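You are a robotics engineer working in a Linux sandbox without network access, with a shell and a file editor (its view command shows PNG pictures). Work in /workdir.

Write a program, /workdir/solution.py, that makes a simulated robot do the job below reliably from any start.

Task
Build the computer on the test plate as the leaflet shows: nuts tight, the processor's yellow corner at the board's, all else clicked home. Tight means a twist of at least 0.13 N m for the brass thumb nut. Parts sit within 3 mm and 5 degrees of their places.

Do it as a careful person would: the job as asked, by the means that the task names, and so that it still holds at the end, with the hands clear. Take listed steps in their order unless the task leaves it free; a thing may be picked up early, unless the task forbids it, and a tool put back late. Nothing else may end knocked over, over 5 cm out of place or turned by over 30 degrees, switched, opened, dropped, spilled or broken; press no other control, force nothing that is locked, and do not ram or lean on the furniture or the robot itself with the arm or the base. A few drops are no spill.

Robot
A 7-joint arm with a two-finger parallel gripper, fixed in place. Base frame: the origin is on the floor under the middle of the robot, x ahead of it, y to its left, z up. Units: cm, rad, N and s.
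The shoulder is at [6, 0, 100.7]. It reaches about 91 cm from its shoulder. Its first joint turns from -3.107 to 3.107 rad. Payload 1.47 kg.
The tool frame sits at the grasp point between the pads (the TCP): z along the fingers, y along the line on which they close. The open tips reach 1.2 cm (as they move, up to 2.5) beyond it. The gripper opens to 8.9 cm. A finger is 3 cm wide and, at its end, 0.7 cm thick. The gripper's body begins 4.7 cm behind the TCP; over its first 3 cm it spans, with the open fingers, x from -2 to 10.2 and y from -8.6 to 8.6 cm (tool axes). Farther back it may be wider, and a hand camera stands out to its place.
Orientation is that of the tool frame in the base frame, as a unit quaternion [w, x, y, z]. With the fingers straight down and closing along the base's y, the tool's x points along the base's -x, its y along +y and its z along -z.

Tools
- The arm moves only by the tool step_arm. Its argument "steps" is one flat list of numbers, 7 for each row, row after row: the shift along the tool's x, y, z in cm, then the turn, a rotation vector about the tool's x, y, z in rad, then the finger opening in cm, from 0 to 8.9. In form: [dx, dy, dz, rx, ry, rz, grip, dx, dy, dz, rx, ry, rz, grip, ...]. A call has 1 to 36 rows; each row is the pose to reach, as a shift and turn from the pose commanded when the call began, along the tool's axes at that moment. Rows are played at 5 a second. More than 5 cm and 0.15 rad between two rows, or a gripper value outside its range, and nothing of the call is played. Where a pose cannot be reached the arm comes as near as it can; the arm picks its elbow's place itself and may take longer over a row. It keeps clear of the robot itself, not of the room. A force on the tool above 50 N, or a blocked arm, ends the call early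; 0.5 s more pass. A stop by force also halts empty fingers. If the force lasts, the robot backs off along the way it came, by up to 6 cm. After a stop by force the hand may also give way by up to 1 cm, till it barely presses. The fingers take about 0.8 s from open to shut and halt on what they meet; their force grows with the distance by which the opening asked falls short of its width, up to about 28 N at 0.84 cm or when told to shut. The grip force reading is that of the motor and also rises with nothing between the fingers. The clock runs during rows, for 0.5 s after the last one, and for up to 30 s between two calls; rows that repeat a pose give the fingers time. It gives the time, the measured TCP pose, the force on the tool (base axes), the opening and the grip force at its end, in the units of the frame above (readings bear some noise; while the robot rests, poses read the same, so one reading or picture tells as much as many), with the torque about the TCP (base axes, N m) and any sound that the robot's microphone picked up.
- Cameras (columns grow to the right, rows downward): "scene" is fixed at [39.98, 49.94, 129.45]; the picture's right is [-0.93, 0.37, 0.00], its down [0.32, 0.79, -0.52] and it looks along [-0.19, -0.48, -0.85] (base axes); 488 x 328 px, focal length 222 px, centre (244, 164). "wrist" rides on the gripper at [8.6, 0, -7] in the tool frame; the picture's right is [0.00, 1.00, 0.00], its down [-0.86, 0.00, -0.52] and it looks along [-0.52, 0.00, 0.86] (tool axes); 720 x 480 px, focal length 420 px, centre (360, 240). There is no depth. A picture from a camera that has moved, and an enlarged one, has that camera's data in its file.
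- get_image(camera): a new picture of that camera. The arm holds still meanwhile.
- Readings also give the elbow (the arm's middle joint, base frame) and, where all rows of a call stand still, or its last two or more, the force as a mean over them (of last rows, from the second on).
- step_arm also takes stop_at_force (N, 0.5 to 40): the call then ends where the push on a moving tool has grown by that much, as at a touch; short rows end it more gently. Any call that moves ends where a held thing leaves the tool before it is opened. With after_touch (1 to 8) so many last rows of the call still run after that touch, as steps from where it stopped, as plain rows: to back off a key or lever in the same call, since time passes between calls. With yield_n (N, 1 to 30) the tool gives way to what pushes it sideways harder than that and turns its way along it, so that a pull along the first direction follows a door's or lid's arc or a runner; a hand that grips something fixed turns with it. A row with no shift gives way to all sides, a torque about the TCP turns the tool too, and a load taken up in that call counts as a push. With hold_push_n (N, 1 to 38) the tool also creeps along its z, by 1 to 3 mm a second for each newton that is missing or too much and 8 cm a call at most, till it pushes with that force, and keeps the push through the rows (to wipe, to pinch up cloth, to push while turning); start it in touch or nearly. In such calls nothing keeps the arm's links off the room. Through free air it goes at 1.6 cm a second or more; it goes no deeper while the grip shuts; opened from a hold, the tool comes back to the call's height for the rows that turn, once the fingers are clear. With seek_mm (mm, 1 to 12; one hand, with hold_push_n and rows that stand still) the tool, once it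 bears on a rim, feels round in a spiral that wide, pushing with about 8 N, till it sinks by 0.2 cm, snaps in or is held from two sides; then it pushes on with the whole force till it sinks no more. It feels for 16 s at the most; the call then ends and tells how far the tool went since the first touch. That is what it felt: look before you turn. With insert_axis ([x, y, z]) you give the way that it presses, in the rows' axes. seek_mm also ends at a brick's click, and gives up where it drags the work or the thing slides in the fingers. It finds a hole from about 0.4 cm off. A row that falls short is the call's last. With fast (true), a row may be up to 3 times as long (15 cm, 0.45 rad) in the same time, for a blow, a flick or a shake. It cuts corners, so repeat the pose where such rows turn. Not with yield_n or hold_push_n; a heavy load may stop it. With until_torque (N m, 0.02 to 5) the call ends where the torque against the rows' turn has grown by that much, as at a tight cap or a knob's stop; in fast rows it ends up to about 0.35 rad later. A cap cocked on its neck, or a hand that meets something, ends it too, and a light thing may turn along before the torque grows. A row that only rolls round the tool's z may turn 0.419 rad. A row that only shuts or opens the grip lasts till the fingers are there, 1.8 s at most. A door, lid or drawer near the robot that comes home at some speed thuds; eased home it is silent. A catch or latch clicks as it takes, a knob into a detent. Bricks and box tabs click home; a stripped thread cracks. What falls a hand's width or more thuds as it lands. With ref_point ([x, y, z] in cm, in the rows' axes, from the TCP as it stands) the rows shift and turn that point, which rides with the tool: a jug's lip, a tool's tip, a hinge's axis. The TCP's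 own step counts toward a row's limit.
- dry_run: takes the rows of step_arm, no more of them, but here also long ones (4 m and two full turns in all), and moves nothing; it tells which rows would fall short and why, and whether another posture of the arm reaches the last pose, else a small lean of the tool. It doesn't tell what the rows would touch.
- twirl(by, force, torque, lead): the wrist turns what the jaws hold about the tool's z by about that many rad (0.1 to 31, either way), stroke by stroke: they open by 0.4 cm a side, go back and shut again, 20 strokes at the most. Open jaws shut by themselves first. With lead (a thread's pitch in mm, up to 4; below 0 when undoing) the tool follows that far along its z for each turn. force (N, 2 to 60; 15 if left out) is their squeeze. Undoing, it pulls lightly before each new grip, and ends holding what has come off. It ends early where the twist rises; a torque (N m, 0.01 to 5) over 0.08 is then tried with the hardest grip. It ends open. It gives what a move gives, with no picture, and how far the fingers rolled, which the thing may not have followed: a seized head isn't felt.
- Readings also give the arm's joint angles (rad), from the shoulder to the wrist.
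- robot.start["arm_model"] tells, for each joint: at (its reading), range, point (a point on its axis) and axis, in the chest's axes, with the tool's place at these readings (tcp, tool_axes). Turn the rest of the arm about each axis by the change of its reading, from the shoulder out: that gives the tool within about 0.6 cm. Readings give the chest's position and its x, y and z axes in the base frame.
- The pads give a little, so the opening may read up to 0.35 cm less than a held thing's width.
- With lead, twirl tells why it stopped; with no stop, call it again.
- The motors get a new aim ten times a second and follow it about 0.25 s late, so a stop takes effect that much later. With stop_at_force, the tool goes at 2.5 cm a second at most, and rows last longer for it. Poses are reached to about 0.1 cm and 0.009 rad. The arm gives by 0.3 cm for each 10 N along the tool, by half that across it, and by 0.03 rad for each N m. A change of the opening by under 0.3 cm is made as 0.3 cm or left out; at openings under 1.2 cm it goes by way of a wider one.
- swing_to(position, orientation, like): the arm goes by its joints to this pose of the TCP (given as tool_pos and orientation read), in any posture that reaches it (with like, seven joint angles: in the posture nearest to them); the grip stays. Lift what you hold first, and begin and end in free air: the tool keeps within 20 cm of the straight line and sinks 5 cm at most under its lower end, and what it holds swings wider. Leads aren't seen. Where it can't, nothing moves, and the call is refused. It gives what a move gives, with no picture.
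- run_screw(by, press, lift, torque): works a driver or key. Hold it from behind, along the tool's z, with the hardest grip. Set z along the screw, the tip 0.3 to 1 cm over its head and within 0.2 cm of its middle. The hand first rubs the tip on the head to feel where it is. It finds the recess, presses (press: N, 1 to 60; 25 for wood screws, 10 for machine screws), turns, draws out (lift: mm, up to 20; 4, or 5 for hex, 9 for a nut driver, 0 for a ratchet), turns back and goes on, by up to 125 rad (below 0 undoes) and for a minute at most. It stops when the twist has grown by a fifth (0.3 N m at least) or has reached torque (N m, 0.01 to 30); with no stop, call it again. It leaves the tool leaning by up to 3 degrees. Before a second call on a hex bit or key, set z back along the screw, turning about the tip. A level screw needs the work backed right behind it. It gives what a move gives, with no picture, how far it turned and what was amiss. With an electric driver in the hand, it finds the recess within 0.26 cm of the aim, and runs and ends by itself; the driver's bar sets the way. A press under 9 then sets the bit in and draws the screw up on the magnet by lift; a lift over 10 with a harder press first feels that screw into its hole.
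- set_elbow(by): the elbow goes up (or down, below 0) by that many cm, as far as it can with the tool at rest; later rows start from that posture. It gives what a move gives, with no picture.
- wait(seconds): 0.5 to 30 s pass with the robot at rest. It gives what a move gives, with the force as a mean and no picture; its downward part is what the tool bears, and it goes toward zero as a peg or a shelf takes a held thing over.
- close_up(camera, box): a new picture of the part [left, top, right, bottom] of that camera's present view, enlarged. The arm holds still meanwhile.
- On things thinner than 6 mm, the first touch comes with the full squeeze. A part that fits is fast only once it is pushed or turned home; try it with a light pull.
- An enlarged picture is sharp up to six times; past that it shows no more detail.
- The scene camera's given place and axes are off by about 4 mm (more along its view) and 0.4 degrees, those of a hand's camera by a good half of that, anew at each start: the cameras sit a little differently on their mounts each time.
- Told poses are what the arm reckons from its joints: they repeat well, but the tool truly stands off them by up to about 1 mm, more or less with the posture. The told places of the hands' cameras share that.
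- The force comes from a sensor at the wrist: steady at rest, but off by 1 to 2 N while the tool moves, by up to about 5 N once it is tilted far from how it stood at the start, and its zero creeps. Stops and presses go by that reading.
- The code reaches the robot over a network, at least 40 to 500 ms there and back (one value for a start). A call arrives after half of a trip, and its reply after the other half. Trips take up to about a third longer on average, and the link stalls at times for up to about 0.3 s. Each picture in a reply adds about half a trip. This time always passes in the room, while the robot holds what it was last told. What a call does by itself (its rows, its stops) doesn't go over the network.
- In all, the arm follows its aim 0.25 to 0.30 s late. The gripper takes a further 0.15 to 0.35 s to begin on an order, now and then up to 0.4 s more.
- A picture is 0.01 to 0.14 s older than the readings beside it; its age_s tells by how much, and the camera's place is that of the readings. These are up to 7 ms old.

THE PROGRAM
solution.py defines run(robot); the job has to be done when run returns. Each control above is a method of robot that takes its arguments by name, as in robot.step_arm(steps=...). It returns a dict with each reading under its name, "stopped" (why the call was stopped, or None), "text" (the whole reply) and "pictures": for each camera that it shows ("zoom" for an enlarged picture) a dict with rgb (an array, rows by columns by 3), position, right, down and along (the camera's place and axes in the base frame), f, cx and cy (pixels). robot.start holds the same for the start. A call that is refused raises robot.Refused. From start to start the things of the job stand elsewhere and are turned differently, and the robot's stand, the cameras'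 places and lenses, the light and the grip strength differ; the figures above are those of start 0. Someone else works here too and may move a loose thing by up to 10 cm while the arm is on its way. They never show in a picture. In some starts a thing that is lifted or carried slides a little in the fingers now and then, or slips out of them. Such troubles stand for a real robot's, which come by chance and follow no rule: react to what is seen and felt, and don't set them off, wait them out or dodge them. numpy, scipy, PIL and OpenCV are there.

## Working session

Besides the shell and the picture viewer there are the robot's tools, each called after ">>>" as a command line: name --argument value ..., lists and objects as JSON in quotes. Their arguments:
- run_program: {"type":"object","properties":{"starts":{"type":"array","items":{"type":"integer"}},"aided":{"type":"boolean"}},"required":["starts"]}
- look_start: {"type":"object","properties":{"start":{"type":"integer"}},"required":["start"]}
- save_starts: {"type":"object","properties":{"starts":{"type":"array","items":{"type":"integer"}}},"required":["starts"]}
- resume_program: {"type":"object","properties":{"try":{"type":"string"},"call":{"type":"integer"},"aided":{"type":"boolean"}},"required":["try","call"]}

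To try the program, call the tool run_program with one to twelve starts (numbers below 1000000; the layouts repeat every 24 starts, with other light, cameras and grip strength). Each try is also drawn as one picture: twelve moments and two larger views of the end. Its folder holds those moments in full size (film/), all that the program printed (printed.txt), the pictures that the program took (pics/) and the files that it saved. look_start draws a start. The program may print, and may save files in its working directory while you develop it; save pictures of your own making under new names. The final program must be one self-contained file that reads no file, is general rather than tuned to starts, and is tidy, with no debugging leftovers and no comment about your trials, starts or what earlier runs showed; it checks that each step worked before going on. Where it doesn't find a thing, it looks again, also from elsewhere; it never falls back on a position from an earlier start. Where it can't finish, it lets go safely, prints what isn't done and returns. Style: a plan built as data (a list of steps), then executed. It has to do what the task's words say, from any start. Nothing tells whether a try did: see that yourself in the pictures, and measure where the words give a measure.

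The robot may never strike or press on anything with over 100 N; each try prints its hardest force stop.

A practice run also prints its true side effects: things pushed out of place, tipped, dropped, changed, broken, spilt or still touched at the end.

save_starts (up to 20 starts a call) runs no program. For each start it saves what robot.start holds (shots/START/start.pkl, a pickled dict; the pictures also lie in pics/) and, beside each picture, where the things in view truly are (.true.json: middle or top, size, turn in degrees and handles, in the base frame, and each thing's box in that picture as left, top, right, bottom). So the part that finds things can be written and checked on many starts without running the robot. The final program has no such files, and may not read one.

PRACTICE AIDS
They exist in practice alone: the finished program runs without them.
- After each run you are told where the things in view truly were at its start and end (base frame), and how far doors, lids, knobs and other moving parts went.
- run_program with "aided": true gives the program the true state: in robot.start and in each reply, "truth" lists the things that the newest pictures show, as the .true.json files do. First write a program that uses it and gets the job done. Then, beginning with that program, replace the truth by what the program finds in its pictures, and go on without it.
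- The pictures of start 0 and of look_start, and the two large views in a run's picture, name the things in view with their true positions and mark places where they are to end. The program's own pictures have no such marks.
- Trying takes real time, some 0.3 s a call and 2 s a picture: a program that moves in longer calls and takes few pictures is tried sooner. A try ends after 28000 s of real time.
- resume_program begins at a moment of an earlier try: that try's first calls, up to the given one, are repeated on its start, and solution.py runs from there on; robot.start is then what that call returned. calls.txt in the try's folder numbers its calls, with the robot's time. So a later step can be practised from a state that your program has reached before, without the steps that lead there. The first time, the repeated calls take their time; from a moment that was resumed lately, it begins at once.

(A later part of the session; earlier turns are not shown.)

```bash
cd /workdir/dev; wc -l src/*; cat src/40_arm*
```

```text
   73 src/10_geometry.py
  339 src/20_shapes.py
  328 src/30_vision.py
  189 src/40_arm.py
  211 src/50_planning.py
  296 src/60_bench.py
  429 src/70_job.py
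 1865 total

# ------------------------------------------------------------------ the arm

SHOULDER = np.array([6, 0, 100.7])
UPPER_ARM, FOREARM, REACH = 29.77, 35.96, 64.8
WRIST, CRANK = 24.68, 7.6             # from the TCP back along the tool's axis, and from there aside to the wrist
GIVE_ALONG, GIVE_ACROSS = 0.03, 0.015  # cm for each newton


class Trouble(Exception):
    """Something did not go as planned."""


def hand(heading, tilt=0.0):
    """The fingers down and the camera toward the heading; then the fingers tilted that way."""
    return at(yaw=heading) @ spin(-Y * tilt) @ spin(X * np.pi)


def bearing(points):
    offsets = np.asarray(points) - SHOULDER
    return np.arctan2(offsets[..., 1], offsets[..., 0])


def stretch(tools):
    """How far the arm has to stretch for these tool poses."""
    axes = tools[..., :3, 2]
    wrists = tools[..., :3, 3] - WRIST * axes - SHOULDER
    along = (wrists * axes).sum(axis=-1)
    return np.hypot(np.linalg.norm(wrists - along[..., None] * axes, axis=-1) - CRANK, along)


def to_polar(tools):
    """Radius, bearing, height, lean (two components) and roll of tool poses, seen from the shoulder."""
    x, z, position = tools[..., :3, 0], tools[..., :3, 2], tools[..., :3, 3]
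    turn = bearing(position)
    level_x = x + x[..., 2:] / (1 - z[..., 2:] + 1e-9) * (z - Z)
    lean, toward = np.arccos(np.clip(-z[..., 2], -1, 1)), np.arctan2(z[..., 1], z[..., 0]) - turn
    return np.stack([np.linalg.norm((position - SHOULDER)[..., :2], axis=-1), turn, position[..., 2],
                     lean * np.sin(toward), -lean * np.cos(toward),
                     wrap(np.arctan2(level_x[..., 1], level_x[..., 0]) - turn)], axis=-1)


def from_polar(rows):
    radius, turn, height, lean_x, lean_y, roll = np.transpose(rows)
    tools = np.tile(np.eye(4), (len(rows), 1, 1))
    turns = [np.outer(turn, Z), np.outer(lean_x, X) + np.outer(lean_y, Y), np.outer(roll, Z), X * np.pi]
    first, second, third, last = (Rotation.from_rotvec(vectors).as_matrix() for vectors in turns)
    tools[:, :3, :3] = first @ second @ third @ last
    tools[:, :3, 3] = np.c_[SHOULDER[0] + radius * np.cos(turn), radius * np.sin(turn), height]
    return tools


def posture(tools):
    """Joint angles close to those that reach tool poses with the elbow straight over the arm."""
    _, turn, _, _, lean_y, roll = np.moveaxis(to_polar(tools), -1, 0)
    x, y, z = np.moveaxis(tools[..., :3, 3] - WRIST * tools[..., :3, 2] - SHOULDER, -1, 0)
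    out, up = np.hypot(x, y) - CRANK * np.cos(lean_y), z + CRANK * np.sin(lean_y)
    bend = np.arccos(np.clip((out ** 2 + up ** 2 - UPPER_ARM ** 2 - FOREARM ** 2) / (2 * UPPER_ARM * FOREARM), -1, 1))
    shoulder = np.arctan2(out, up) - np.arctan2(FOREARM * np.sin(bend), UPPER_ARM + FOREARM * np.cos(bend)) - 0.18
    elbow, heading = bend + 0.39, np.arctan2(y, x)
    return np.stack([heading, shoulder, 0 * x, elbow, 0 * x, np.pi - shoulder - elbow + lean_y, heading - turn - roll], axis=-1)


def swing_path(ends, shares):
    """The polar poses that the tool goes through when the joints turn evenly between two of them."""
    first, last = posture(from_polar(ends))
    turn, shoulder, _, elbow, _, wrist, _ = (first + shares[:, None] * (last - first)).T
    upper, lower, lean = shoulder + 0.18, shoulder + elbow - 0.21, shoulder + elbow + wrist - np.pi
    radius = UPPER_ARM * np.sin(upper) + FOREARM * np.sin(lower) + CRANK * np.cos(lean) - WRIST * np.sin(lean)
    rise = UPPER_ARM * np.cos(upper) + FOREARM * np.cos(lower) - CRANK * np.sin(lean) - WRIST * np.cos(lean)
    return np.c_[radius, turn, SHOULDER[2] + rise, 0 * turn, lean, np.interp(shares, (0, 1), ends[:, 5])]


def strain(tools):
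    """How awkward these tool poses are for the arm; infinite where it cannot take them.

    With both the shoulder and the wrist straight it loses a freedom and does not hold still."""
    lean_x, lean_y, roll = np.moveaxis(to_polar(tools), -1, 0)[3:]
    lean, reach = np.hypot(lean_x, lean_y), stretch(tools)
    bent = np.linalg.norm(posture(tools)[..., [1, 5]], axis=-1)
    cost = (0.15 * np.maximum(reach - 61, 0) ** 2 + 0.1 * np.maximum(26 - reach, 0) ** 2
            + 0.1 * roll ** 2 + 4 * lean ** 2 + 10 * lean_x ** 2 + 20 * np.maximum(0.3 - bent, 0))
    return np.where((19 < reach) & (reach < REACH) & (lean < 1.07) & (abs(roll) < 2.8 - 0.6 * lean) & (bent > 0.16),
                    cost, np.inf)


def pulled_in(tool):
    """The tool pose, moved toward the shoulder until it is in easy reach."""
    while stretch(tool) > REACH - 0.7:
        tool = pose(0.3 * unit((SHOULDER - tool[:3, 3]) * (1, 1, 0))) @ tool
    return tool


class Arm:
    """The robot's controls, in terms of tool poses."""

    def __init__(self, robot):
        self.robot, self.snaps = robot, 0
        self.read(robot.start, np.eye(4))
        self.grip = min(self.gap, 8.9)

    def read(self, reply, aim):
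        """Takes the readings, and the pose commanded as far as they bear it out."""
        self.pose = pose(reply["tool_pos"], Rotation.from_quat(np.roll(reply["orientation"], -1)).as_matrix())
        self.gap, self.joints, self.stopped = reply["finger_gap"], reply["joint angles"], reply.get("stopped")
        self.force = np.array(reply.get("mean force", reply["ft_force"]))
        self.torque = np.array(reply["wrist_torque"])
        self.snaps += sum(line.count("snap") + line.count("click")
                          for line in reply.get("text", "").splitlines() if line.startswith("heard"))
        distance, angle = apart(aim, self.pose)
        self.aim = aim if distance < 0.15 and angle < 0.012 and not self.stopped else self.pose

    @property
    def askew(self):
        """Whether the elbow or the wrist has drifted out of the arm's upright plane."""
        return abs(self.joints[2]) > 0.6 or abs(self.joints[4]) > 1

    @property
    def polar(self):
        row = to_polar(self.aim)
        row[5] = wrap(row[5] + self.joints[6]) - self.joints[6]
        return row

    def play(self, tools, **options):
        """Goes through these tool poses, one a row, unless something stops the arm."""
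        for first in range(0, len(tools), 30):
            rows = tools[first:first + 30]
            steps = [np.r_[shift[:3, 3], turn_of(shift), self.grip] for shift in inverse(self.aim) @ rows]
            try:
                self.read(self.robot.step_arm(steps=np.ravel(steps).tolist(), **options), rows[-1])
            except self.robot.Refused as refusal:
                raise Trouble(f"a move was refused: {refusal}") from refusal
            if not self.stopped and apart(self.pose, rows[-1])[0] > 1.5:
                self.stopped = "it fell short"
            if self.stopped:
                return

    def must_arrive(self):
        if self.stopped:
            raise Trouble(f"the arm was stopped on its way: {self.stopped}")

    def follow(self, path, pace):
        """Moves along rows of polar coordinates, at so many cm a row, easing in and out."""
        tools = from_polar(path)
        lengths = [max(distance / pace, angle / min(0.13, pace / 25))
                   for distance, angle in map(apart, tools[:-1], tools[1:])]
        progress = np.cumsum([0, *lengths])
        if progress[-1] > 0.01:
            speeds = np.ones(int(progress[-1]) + 3)
            speeds[[0, -1]], speeds[[1, -2]] = 0.3, 0.7
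            marks = np.cumsum(speeds) / speeds.sum() * progress[-1]
            self.play(from_polar(np.transpose([np.interp(marks, progress, column) for column in path.T])))
            self.must_arrive()

    def swing(self, tool):
        """Goes to a pose by the joints, which brings the elbow back over the arm; tells whether it could."""
        try:
            self.read(self.robot.swing_to(
                position=tool[:3, 3].tolist(), like=posture(tool).tolist(),
                orientation=np.roll(Rotation.from_matrix(tool[:3, :3]).as_quat(), 1).tolist()), tool)
        except self.robot.Refused:
            trace('REFUSED')
            return False
        self.must_arrive()
        return True

    def line(self, goal, pace):
        """Poses on the straight way to a pose near by."""
        distance, angle = apart(self.aim, goal)
        start, turn = self.aim, turn_of(goal @ inverse(self.aim))
        return [pose(share * (goal - start)[:3, 3]) @ turned(start, share * turn, start[:3, 3])
                for share in [*spaced(max(distance / pace, angle / 0.08), 1)[1:], 1]]

    def glide(self, goal, pace=1.0):
        self.play(self.line(goal, pace))
        self.must_arrive()

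    def probe(self, shift, force, pace=0.15):
        """Moves by this shift at the most; tells whether a push of this force stopped it."""
        self.play(self.line(pose(shift) @ self.aim, pace), stop_at_force=force)
        return bool(self.stopped)

    def rest(self, rows=2, **options):
        self.play([self.aim] * rows, **options)

        if opening != self.grip:
            self.grip = opening
            self.rest()
```

```bash
cd /workdir; ls runs | tail -8; sed -n 985,1040p runs/042_start15/mycalls.txt | cut -c1-420
```

```text
037_start21
037_start22
037_start23
038_start15
039_start15
040_start15
041_start15
042_start15
```

```bash
cd /workdir; ls runs/042_start15 | head -30; wc -l runs/042_start15/mycalls.txt; tail -n 60 runs/042_start15/mycalls.txt | cut -c1-420
```

```text
calls.txt
film
film.png
log.txt
mycalls.txt
pics
printed.txt
solution.py
v0889_refit.jpg
v0893_refit.jpg
v0921_upset0.jpg
v0921_upset1.jpg
v0921_upset2.jpg
v0924_refit.jpg
v0928_refit.jpg
v0929_trouble.jpg
v0935_refit.jpg
v0956_found.jpg
v0957_FOUND.jpg
v0967_refit.jpg
v0984_refit.jpg
v0987_refit.jpg
v0992_refit.jpg
v0998_under.jpg
v1001_tipped.jpg
v1007_trouble.jpg
v1012_trouble.jpg
v1017_trouble.jpg
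v1023_trouble.jpg
v1027_trouble.jpg
123 runs/042_start15/mycalls.txt
965 1817.5 step_arm n=4 {} p=[35.98, 37.4, 81.68] F=[-0.2, -0.1, 0.4] T=[0.0, -0.03, -0.02] g=4.15/0.1 q=[ 0.81  0.25  0.09  2.2  -0.03  0.69 -1.85] []
966 1818.4 step_arm n=1 {} p=[35.98, 37.38, 81.66] F=[-0.28, 0.02, 0.43] T=[-0.03, -0.05, -0.02] g=4.15/0.0 q=[ 0.81  0.25  0.09  2.2  -0.03  0.69 -1.85] []
968 1820.6 step_arm n=4 {} p=[36.02, 37.42, 77.41] F=[-0.9, 0.0, 0.9] T=[-0.01, -0.13, -0.02] g=4.15/0.2 q=[ 0.8   0.35  0.09  2.21 -0.05  0.58 -1.84] []
969 1821.5 step_arm n=1 {} p=[36.01, 37.43, 77.44] F=[-0.73, -0.24, 0.91] T=[0.01, -0.1, -0.01] g=4.15/0.0 q=[ 0.8   0.35  0.09  2.21 -0.05  0.58 -1.84] []
970 1823.0 step_arm n=4 {'stop_at_force': 4} p=[36.01, 37.47, 76.61] F=[0.0, -0.6, 0.7] T=[0.07, 0.0, -0.02] g=4.15/0.0 q=[ 0.8   0.37  0.09  2.21 -0.06  0.56 -1.83] []
971 1824.7 step_arm n=2 {} p=[36.01, 37.48, 76.63] F=[-0.14, -0.37, 0.81] T=[0.04, 0.01, -0.02] g=3.16/27.9 q=[ 0.8   0.37  0.09  2.21 -0.06  0.56 -1.84] []
972 1826.5 step_arm n=6 {'stop_at_force': 7} p=[36.01, 37.45, 77.97] F=[-0.5, -0.4, -0.4] T=[0.03, -0.06, -0.02] g=3.2/28.4 q=[ 0.8   0.34  0.1   2.21 -0.06  0.59 -1.84] []
973 1829.3 step_arm n=8 {} p=[35.97, 37.41, 89.0] F=[-0.2, -0.4, -0.1] T=[0.05, -0.03, -0.03] g=3.16/27.7 q=[ 0.77  0.12  0.13  2.13 -0.02  0.89 -1.87] []
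974 1831.4 swing_to n=0 {} p=[51.02, 36.67, 89.02] F=[-0.2, -0.1, 0.0] T=[-0.02, -0.02, -0.02] g=3.16/27.9 q=[ 0.68  0.44  0.01  1.68 -0.01  1.02 -0.89] []
975 1833.4 step_arm n=6 {} p=[54.67, 39.7, 85.77] F=[-0.2, -0.4, 0.5] T=[0.05, -0.04, -0.02] g=3.16/27.8 q=[ 0.67  0.64  0.02  1.46 -0.01  1.04 -0.89] []
976 1834.3 step_arm n=1 {} p=[54.65, 39.7, 85.75] F=[-0.33, -0.07, 0.05] T=[0.01, -0.03, -0.02] g=3.16/27.8 q=[ 0.67  0.64  0.02  1.46 -0.01  1.04 -0.9 ] []
977 1835.2 step_arm n=1 {} p=[54.65, 39.71, 85.76] F=[-0.32, -0.09, 0.04] T=[-0.02, -0.02, -0.02] g=3.16/27.9 q=[ 0.67  0.64  0.02  1.46 -0.01  1.04 -0.9 ] []
978 1839.8 step_arm n=21 {'stop_at_force': 3} p=[54.64, 39.67, 83.74] F=[0.0, -0.4, 1.2] T=[0.06, -0.04, -0.02] g=3.16/28.0 q=[ 0.67  0.67  0.02  1.48 -0.01  1.   -0.89] ["stopped in row 20: the force on the tool changed by as much as was asked; the commanded pose now lies on the row's line, as far along as the tool got"]
979 1841.3 step_arm n=2 {} p=[54.64, 39.67, 83.74] F=[-0.25, -0.49, 0.73] T=[0.09, -0.07, -0.03] g=4.15/0.0 q=[ 0.67  0.67  0.02  1.48 -0.01  1.   -0.89] []
980 1842.6 step_arm n=3 {} p=[54.63, 39.69, 84.77] F=[-0.3, -0.3, 0.4] T=[0.03, -0.04, -0.03] g=4.15/0.1 q=[ 0.67  0.65  0.02  1.47 -0.01  1.02 -0.89] []
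981 1844.6 step_arm n=4 {} p=[54.61, 39.66, 88.99] F=[-0.1, -0.1, 0.7] T=[-0.02, -0.03, -0.03] g=0.0/21.0 q=[ 0.67  0.6   0.02  1.42 -0.02  1.11 -0.89] []
982 1846.5 swing_to n=0 {} p=[50.7, 36.8, 98.04] F=[-0.1, -0.8, 0.5] T=[0.06, 0.03, 0.02] g=0.0/21.2 q=[ 0.7   0.04 -0.02  2.18 -0.01  0.36  0.01] []
983 1847.4 step_arm n=1 {} p=[50.71, 36.81, 98.09] F=[0.06, -0.69, 0.57] T=[0.07, 0.05, 0.03] g=0.0/20.6 q=[ 0.7   0.04 -0.02  2.18 -0.01  0.37  0.01] []
985 1849.6 step_arm n=4 {} p=[48.69, 35.01, 95.69] F=[0.3, -0.2, 0.6] T=[-0.02, 0.08, -0.01] g=0.0/20.6 q=[ 0.7   0.   -0.01  2.31 -0.    0.28  0.  ] []
986 1850.5 step_arm n=1 {} p=[48.7, 35.03, 95.69] F=[0.3, -0.22, 0.67] T=[-0.03, 0.08, 0.0] g=0.0/20.6 q=[ 0.7   0.   -0.01  2.31 -0.    0.28  0.  ] []
988 1860.9 step_arm n=4 {} p=[44.7, 31.71, 97.99] F=[0.0, -0.6, 0.5] T=[0.02, 0.03, 0.0] g=2.28/0.0 q=[ 0.69 -0.21 -0.01  2.46 -0.01  0.34  0.  ] []
989 1864.3 swing_to n=0 {} p=[42.8, 33.93, 98.01] F=[-0.3, -0.4, 0.3] T=[0.0, -0.01, -0.03] g=2.28/0.0 q=[ 0.76 -0.21  0.03  2.66  0.22 -0.14  2.03] []
990 1866.8 step_arm n=7 {} p=[47.87, 38.58, 85.52] F=[-0.2, -0.9, 0.6] T=[0.02, 0.05, 0.06] g=2.28/0.1 q=[-1.19 -0.79  2.12  2.39  0.47 -0.34  2.27] []
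991 1867.7 step_arm n=1 {} p=[47.85, 38.6, 85.55] F=[-0.27, -0.78, 0.52] T=[0.02, 0.01, 0.05] g=2.28/0.0 q=[-1.18 -0.79  2.12  2.39  0.47 -0.34  2.27] []
993 1871.5 step_arm n=7 {} p=[47.69, 38.63, 92.93] F=[-0.1, -0.6, 0.6] T=[0.0, 0.03, -0.01] g=2.28/0.1 q=[-2.19 -0.13  2.9   2.46 -0.18 -0.28  2.38] []
994 1875.5 swing_to n=0 {} p=[49.17, 38.7, 92.95] F=[-0.2, -0.6, 0.7] T=[-0.01, 0.03, -0.01] g=2.28/0.0 q=[-2.36 -0.16  3.08  2.43 -0.02 -0.29  2.22] []
995 1878.4 step_arm n=7 {} p=[50.63, 39.35, 84.33] F=[-0.3, -0.7, 0.6] T=[0.01, 0.03, 0.02] g=2.28/0.1 q=[-1.41 -0.78  2.36  2.24  0.8  -0.39  1.9 ] []
996 1879.3 step_arm n=1 {} p=[50.62, 39.37, 84.34] F=[-0.36, -0.64, 0.62] T=[0.0, 0.01, 0.0] g=2.28/0.0 q=[-1.41 -0.78  2.36  2.24  0.8  -0.39  1.9 ] []
997 1882.7 step_arm n=13 {'stop_at_force': 3} p=[52.52, 39.31, 83.0] F=[-0.6, -0.5, 0.7] T=[0.01, 0.07, 0.03] g=2.28/0.2 q=[-1.52 -0.81  2.42  2.2   0.73 -0.41  1.93] ["stopped in row 13: the force on the tool changed by as much as was asked; the commanded pose now lies on the row's line, as far along as the tool got"]
999 1884.6 step_arm n=4 {} p=[52.45, 39.23, 83.59] F=[-0.3, -0.8, 0.5] T=[0.01, 0.05, 0.03] g=2.28/0.1 q=[-1.5  -0.79  2.41  2.2   0.74 -0.41  1.92] []
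1000 1886.3 step_arm n=2 {} p=[52.53, 39.25, 83.73] F=[-0.49, -0.84, 1.68] T=[-0.07, -0.17, -0.02] g=0.68/27.5 q=[-1.5  -0.8   2.4   2.2   0.74 -0.41  1.92] []
1002 1888.4 step_arm n=6 {} p=[52.42, 39.25, 85.52] F=[-0.6, -0.8, -0.3] T=[0.03, -0.05, 0.03] g=0.68/27.3 q=[-1.45 -0.76  2.35  2.21  0.76 -0.36  1.89] []
1003 1890.2 step_arm n=6 {'stop_at_force': 7} p=[52.42, 39.29, 86.83] F=[0.1, -0.4, 0.0] T=[-0.01, 0.04, 0.0] g=0.68/27.4 q=[-1.41 -0.74  2.3   2.22  0.78 -0.33  1.87] []
1004 1894.2 step_arm n=13 {} p=[38.08, 27.1, 97.97] F=[0.1, -0.6, 0.5] T=[-0.04, 0.09, 0.02] g=0.65/27.6 q=[-1.25  0.59  2.4   2.68  1.53 -0.65  0.68] []
1005 1901.0 step_arm n=30 {} p=[38.03, 29.91, 96.39] F=[-0.3, -0.6, 0.3] T=[0.06, -0.03, -0.01] g=0.65/27.0 q=[-0.21  0.91  1.66  1.78  2.12 -1.4  -2.27] []
1006 1903.8 step_arm n=23 {} p=[36.28, 29.31, 97.6] F=[-0.3, -0.4, -0.2] T=[0.05, -0.03, -0.03] g=0.65/27.6 q=[-0.04  0.99  1.6   1.57  2.21 -1.65 -3.06] ['out of reach, approached as far as the arm can: row 11 (row 11: joint 6, 7 at its end (1 is at the shoulder); short by 0.3 cm and 0.087 rad)']
1008 1905.1 step_arm n=2 {} p=[36.28, 29.32, 97.59] F=[-0.36, -0.45, -0.18] T=[0.08, 0.0, -0.03] g=0.65/27.1 q=[-0.04  0.99  1.6   1.57  2.21 -1.65 -3.06] []
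1009 1907.2 step_arm n=11 {'stop_at_force': 7} p=[36.06, 29.31, 98.4] F=[-0.9, -0.5, 0.0] T=[0.06, -0.13, -0.02] g=0.65/27.6 q=[-0.04  0.98  1.61  1.57  2.22 -1.66 -3.05] ['out of reach, approached as far as the arm can: row 7 (row 7: joint 6, 7 at its end (1 is at the shoulder); short by 0.3 cm and 0.0 rad)']
1010 1909.0 step_arm n=3 {} p=[36.09, 29.3, 98.38] F=[-0.4, -0.2, 0.3] T=[0.02, -0.05, -0.02] g=0.65/27.3 q=[-0.04  0.98  1.61  1.57  2.21 -1.66 -3.05] []
1011 1910.3 step_arm n=13 {} p=[36.29, 29.63, 98.01] F=[-0.6, -0.2, 0.2] T=[0.02, -0.07, -0.02] g=0.65/27.3 q=[-0.03  0.99  1.59  1.56  2.21 -1.66 -3.05] ['out of reach, approached as far as the arm can: row 2 (row 2: joint 6, 7 at its end (1 is at the shoulder); short by 1.5 cm and 0.017 rad)']
1013 1911.6 step_arm n=2 {} p=[36.29, 29.62, 98.02] F=[-0.58, -0.29, 0.16] T=[0.05, -0.08, -0.02] g=0.65/27.4 q=[-0.03  0.99  1.6   1.56  2.21 -1.66 -3.05] []
1014 1913.6 step_arm n=11 {'stop_at_force': 7} p=[36.16, 29.59, 98.77] F=[-0.5, -0.6, 0.4] T=[0.07, -0.06, -0.02] g=0.65/27.2 q=[-0.03  0.97  1.61  1.56  2.21 -1.66 -3.05] ['out of reach, approached as far as the arm can: row 7 (row 7: joint 6, 7 at its end (1 is at the shoulder); short by 0.3 cm and 0.0 rad)']
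1015 1915.4 step_arm n=3 {} p=[36.17, 29.59, 98.76] F=[-0.6, -0.5, 0.1] T=[0.07, -0.07, -0.02] g=0.65/27.5 q=[-0.03  0.98  1.61  1.56  2.21 -1.66 -3.05] []
1016 1916.6 step_arm n=13 {} p=[36.37, 29.89, 98.39] F=[-0.3, -0.8, 0.4] T=[0.1, -0.05, -0.03] g=0.65/27.3 q=[-0.02  0.98  1.6   1.55  2.2  -1.66 -3.06] ['out of reach, approached as far as the arm can: row 2 (row 2: joint 6, 7 at its end (1 is at the shoulder); short by 1.4 cm and 0.017 rad)']
1018 1917.9 step_arm n=2 {} p=[36.36, 29.88, 98.39] F=[-0.31, -0.83, 0.42] T=[0.1, -0.03, -0.03] g=0.65/27.7 q=[-0.02  0.98  1.6   1.55  2.2  -1.66 -3.06] []
1019 1920.0 step_arm n=11 {'stop_at_force': 7} p=[36.14, 29.86, 99.16] F=[-0.4, -0.8, 0.3] T=[0.1, -0.06, -0.02] g=0.65/27.6 q=[-0.03  0.97  1.61  1.55  2.21 -1.66 -3.05] ['out of reach, approached as far as the arm can: row 7 (row 7: joint 6, 7 at its end (1 is at the shoulder); short by 0.3 cm and 0.0 rad)']
1020 1921.9 step_arm n=3 {} p=[36.14, 29.86, 99.15] F=[-0.4, -0.6, 0.2] T=[0.08, -0.06, -0.02] g=0.65/27.8 q=[-0.03  0.97  1.61  1.55  2.21 -1.66 -3.05] []
1021 1928.7 step_arm n=30 {} p=[45.24, 35.49, 88.72] F=[-0.1, -0.6, 0.5] T=[-0.05, 0.06, -0.01] g=0.65/27.4 q=[-0.36  0.81  1.37  2.55  0.67 -0.96  0.28] []
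1022 1933.8 step_arm n=23 {} p=[51.23, 39.55, 86.44] F=[-0.7, -0.5, -0.2] T=[-0.04, 0.0, -0.02] g=0.65/27.1 q=[ 0.69  1.11  0.41  1.89  0.64 -1.66  1.17] ['the forearm leant on something, up to 46 N', 'stops so far: 1', 'stopped in row 23: the arm was blocked (forearm on something outside); the commanded pose is now the measured one']
1024 1935.1 step_arm n=2 {} p=[51.23, 39.55, 86.44] F=[-0.65, -0.49, 0.06] T=[-0.05, 0.03, -0.01] g=0.65/27.4 q=[ 0.69  1.11  0.41  1.89  0.64 -1.66  1.17] ['the forearm leant on something, up to 11 N', 'stops so far: 1']
1025 1938.0 step_arm n=11 {'stop_at_force': 7} p=[51.27, 39.52, 87.89] F=[-0.4, -1.2, 0.2] T=[-0.06, 0.06, 0.09] g=0.65/27.2 q=[ 0.94  0.99  0.12  1.95  0.81 -1.5   1.36] ['the forearm leant on something, up to 10 N', 'stops so far: 1']
1026 1940.7 step_arm n=5 {} p=[50.75, 39.7, 87.07] F=[-0.4, -0.9, -0.1] T=[-0.04, 0.0, 0.05] g=0.65/26.8 q=[ 0.96  1.02  0.1   1.94  0.82 -1.51  1.39] ['the forearm leant on something, up to 63 N', 'hardest press of base, trunk or arm so far: 59 N', 'stops so far: 2', 'stopped in row 5: the arm was blocked (forearm on something outside); the commanded pose is now the measured one']
1028 1942.0 step_arm n=2 {} p=[50.75, 39.7, 87.07] F=[-0.31, -0.95, -0.06] T=[-0.04, 0.01, 0.05] g=0.65/27.5 q=[ 0.96  1.02  0.1   1.94  0.82 -1.51  1.39] ['hardest press of base, trunk or arm so far: 59 N', 'stops so far: 2']
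1029 1944.9 step_arm n=11 {'stop_at_force': 7} p=[50.78, 39.72, 88.56] F=[-0.2, -0.9, -0.1] T=[-0.03, 0.02, 0.06] g=0.65/27.1 q=[ 0.96  0.98  0.11  1.96  0.82 -1.5   1.37] ['hardest press of base, trunk or arm so far: 59 N', 'stops so far: 2']
1030 1946.8 step_arm n=5 {} p=[51.2, 39.61, 85.95] F=[-0.9, -0.7, 0.2] T=[-0.05, 0.06, 0.01] g=0.65/27.4 q=[ 0.96  1.06  0.1   1.91  0.81 -1.52  1.4 ] ['the forearm leant on something, up to 44 N', 'hardest press of base, trunk or arm so far: 59 N', 'stops so far: 3', 'stopped in row 5: the arm was blocked (forearm on something outside); the commanded pose is now the measured one']
1032 1948.1 step_arm n=2 {} p=[51.21, 39.6, 85.92] F=[-0.72, -0.71, 0.2] T=[-0.05, 0.06, 0.03] g=0.65/27.5 q=[ 0.96  1.06  0.1   1.91  0.81 -1.51  1.4 ] ['the forearm leant on something, up to 4 N', 'hardest press of base, trunk or arm so far: 59 N', 'stops so far: 3']
1033 1951.0 step_arm n=11 {'stop_at_force': 7} p=[51.21, 39.63, 87.4] F=[-0.6, -0.7, -0.5] T=[-0.02, -0.05, 0.01] g=0.65/27.2 q=[ 0.95  1.01  0.1   1.94  0.81 -1.51  1.38] ['hardest press of base, trunk or arm so far: 59 N', 'stops so far: 3']
1034 1953.7 step_arm n=5 {} p=[50.86, 39.59, 87.09] F=[-0.9, -0.6, -0.2] T=[-0.04, 0.0, 0.0] g=0.65/27.3 q=[ 0.95  1.02  0.11  1.94  0.81 -1.52  1.39] ['the forearm leant on something, up to 56 N', 'hardest press of base, trunk or arm so far: 59 N', 'stops so far: 4', 'stopped in row 5: the arm was blocked (forearm on something outside); the commanded pose is now the measured one']
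1036 1955.0 step_arm n=2 {} p=[50.88, 39.58, 87.08] F=[-0.93, -0.64, -0.21] T=[-0.04, 0.01, 0.01] g=0.65/27.0 q=[ 0.95  1.02  0.11  1.94  0.81 -1.52  1.39] ['hardest press of base, trunk or arm so far: 59 N', 'stops so far: 4']
1037 1957.9 step_arm n=11 {'stop_at_force': 7} p=[50.86, 39.64, 88.6] F=[-0.5, -0.7, 0.3] T=[-0.04, 0.08, 0.02] g=0.65/27.1 q=[ 0.95  0.97  0.12  1.97  0.82 -1.51  1.37] ['hardest press of base, trunk or arm so far: 59 N', 'stops so far: 4']
```

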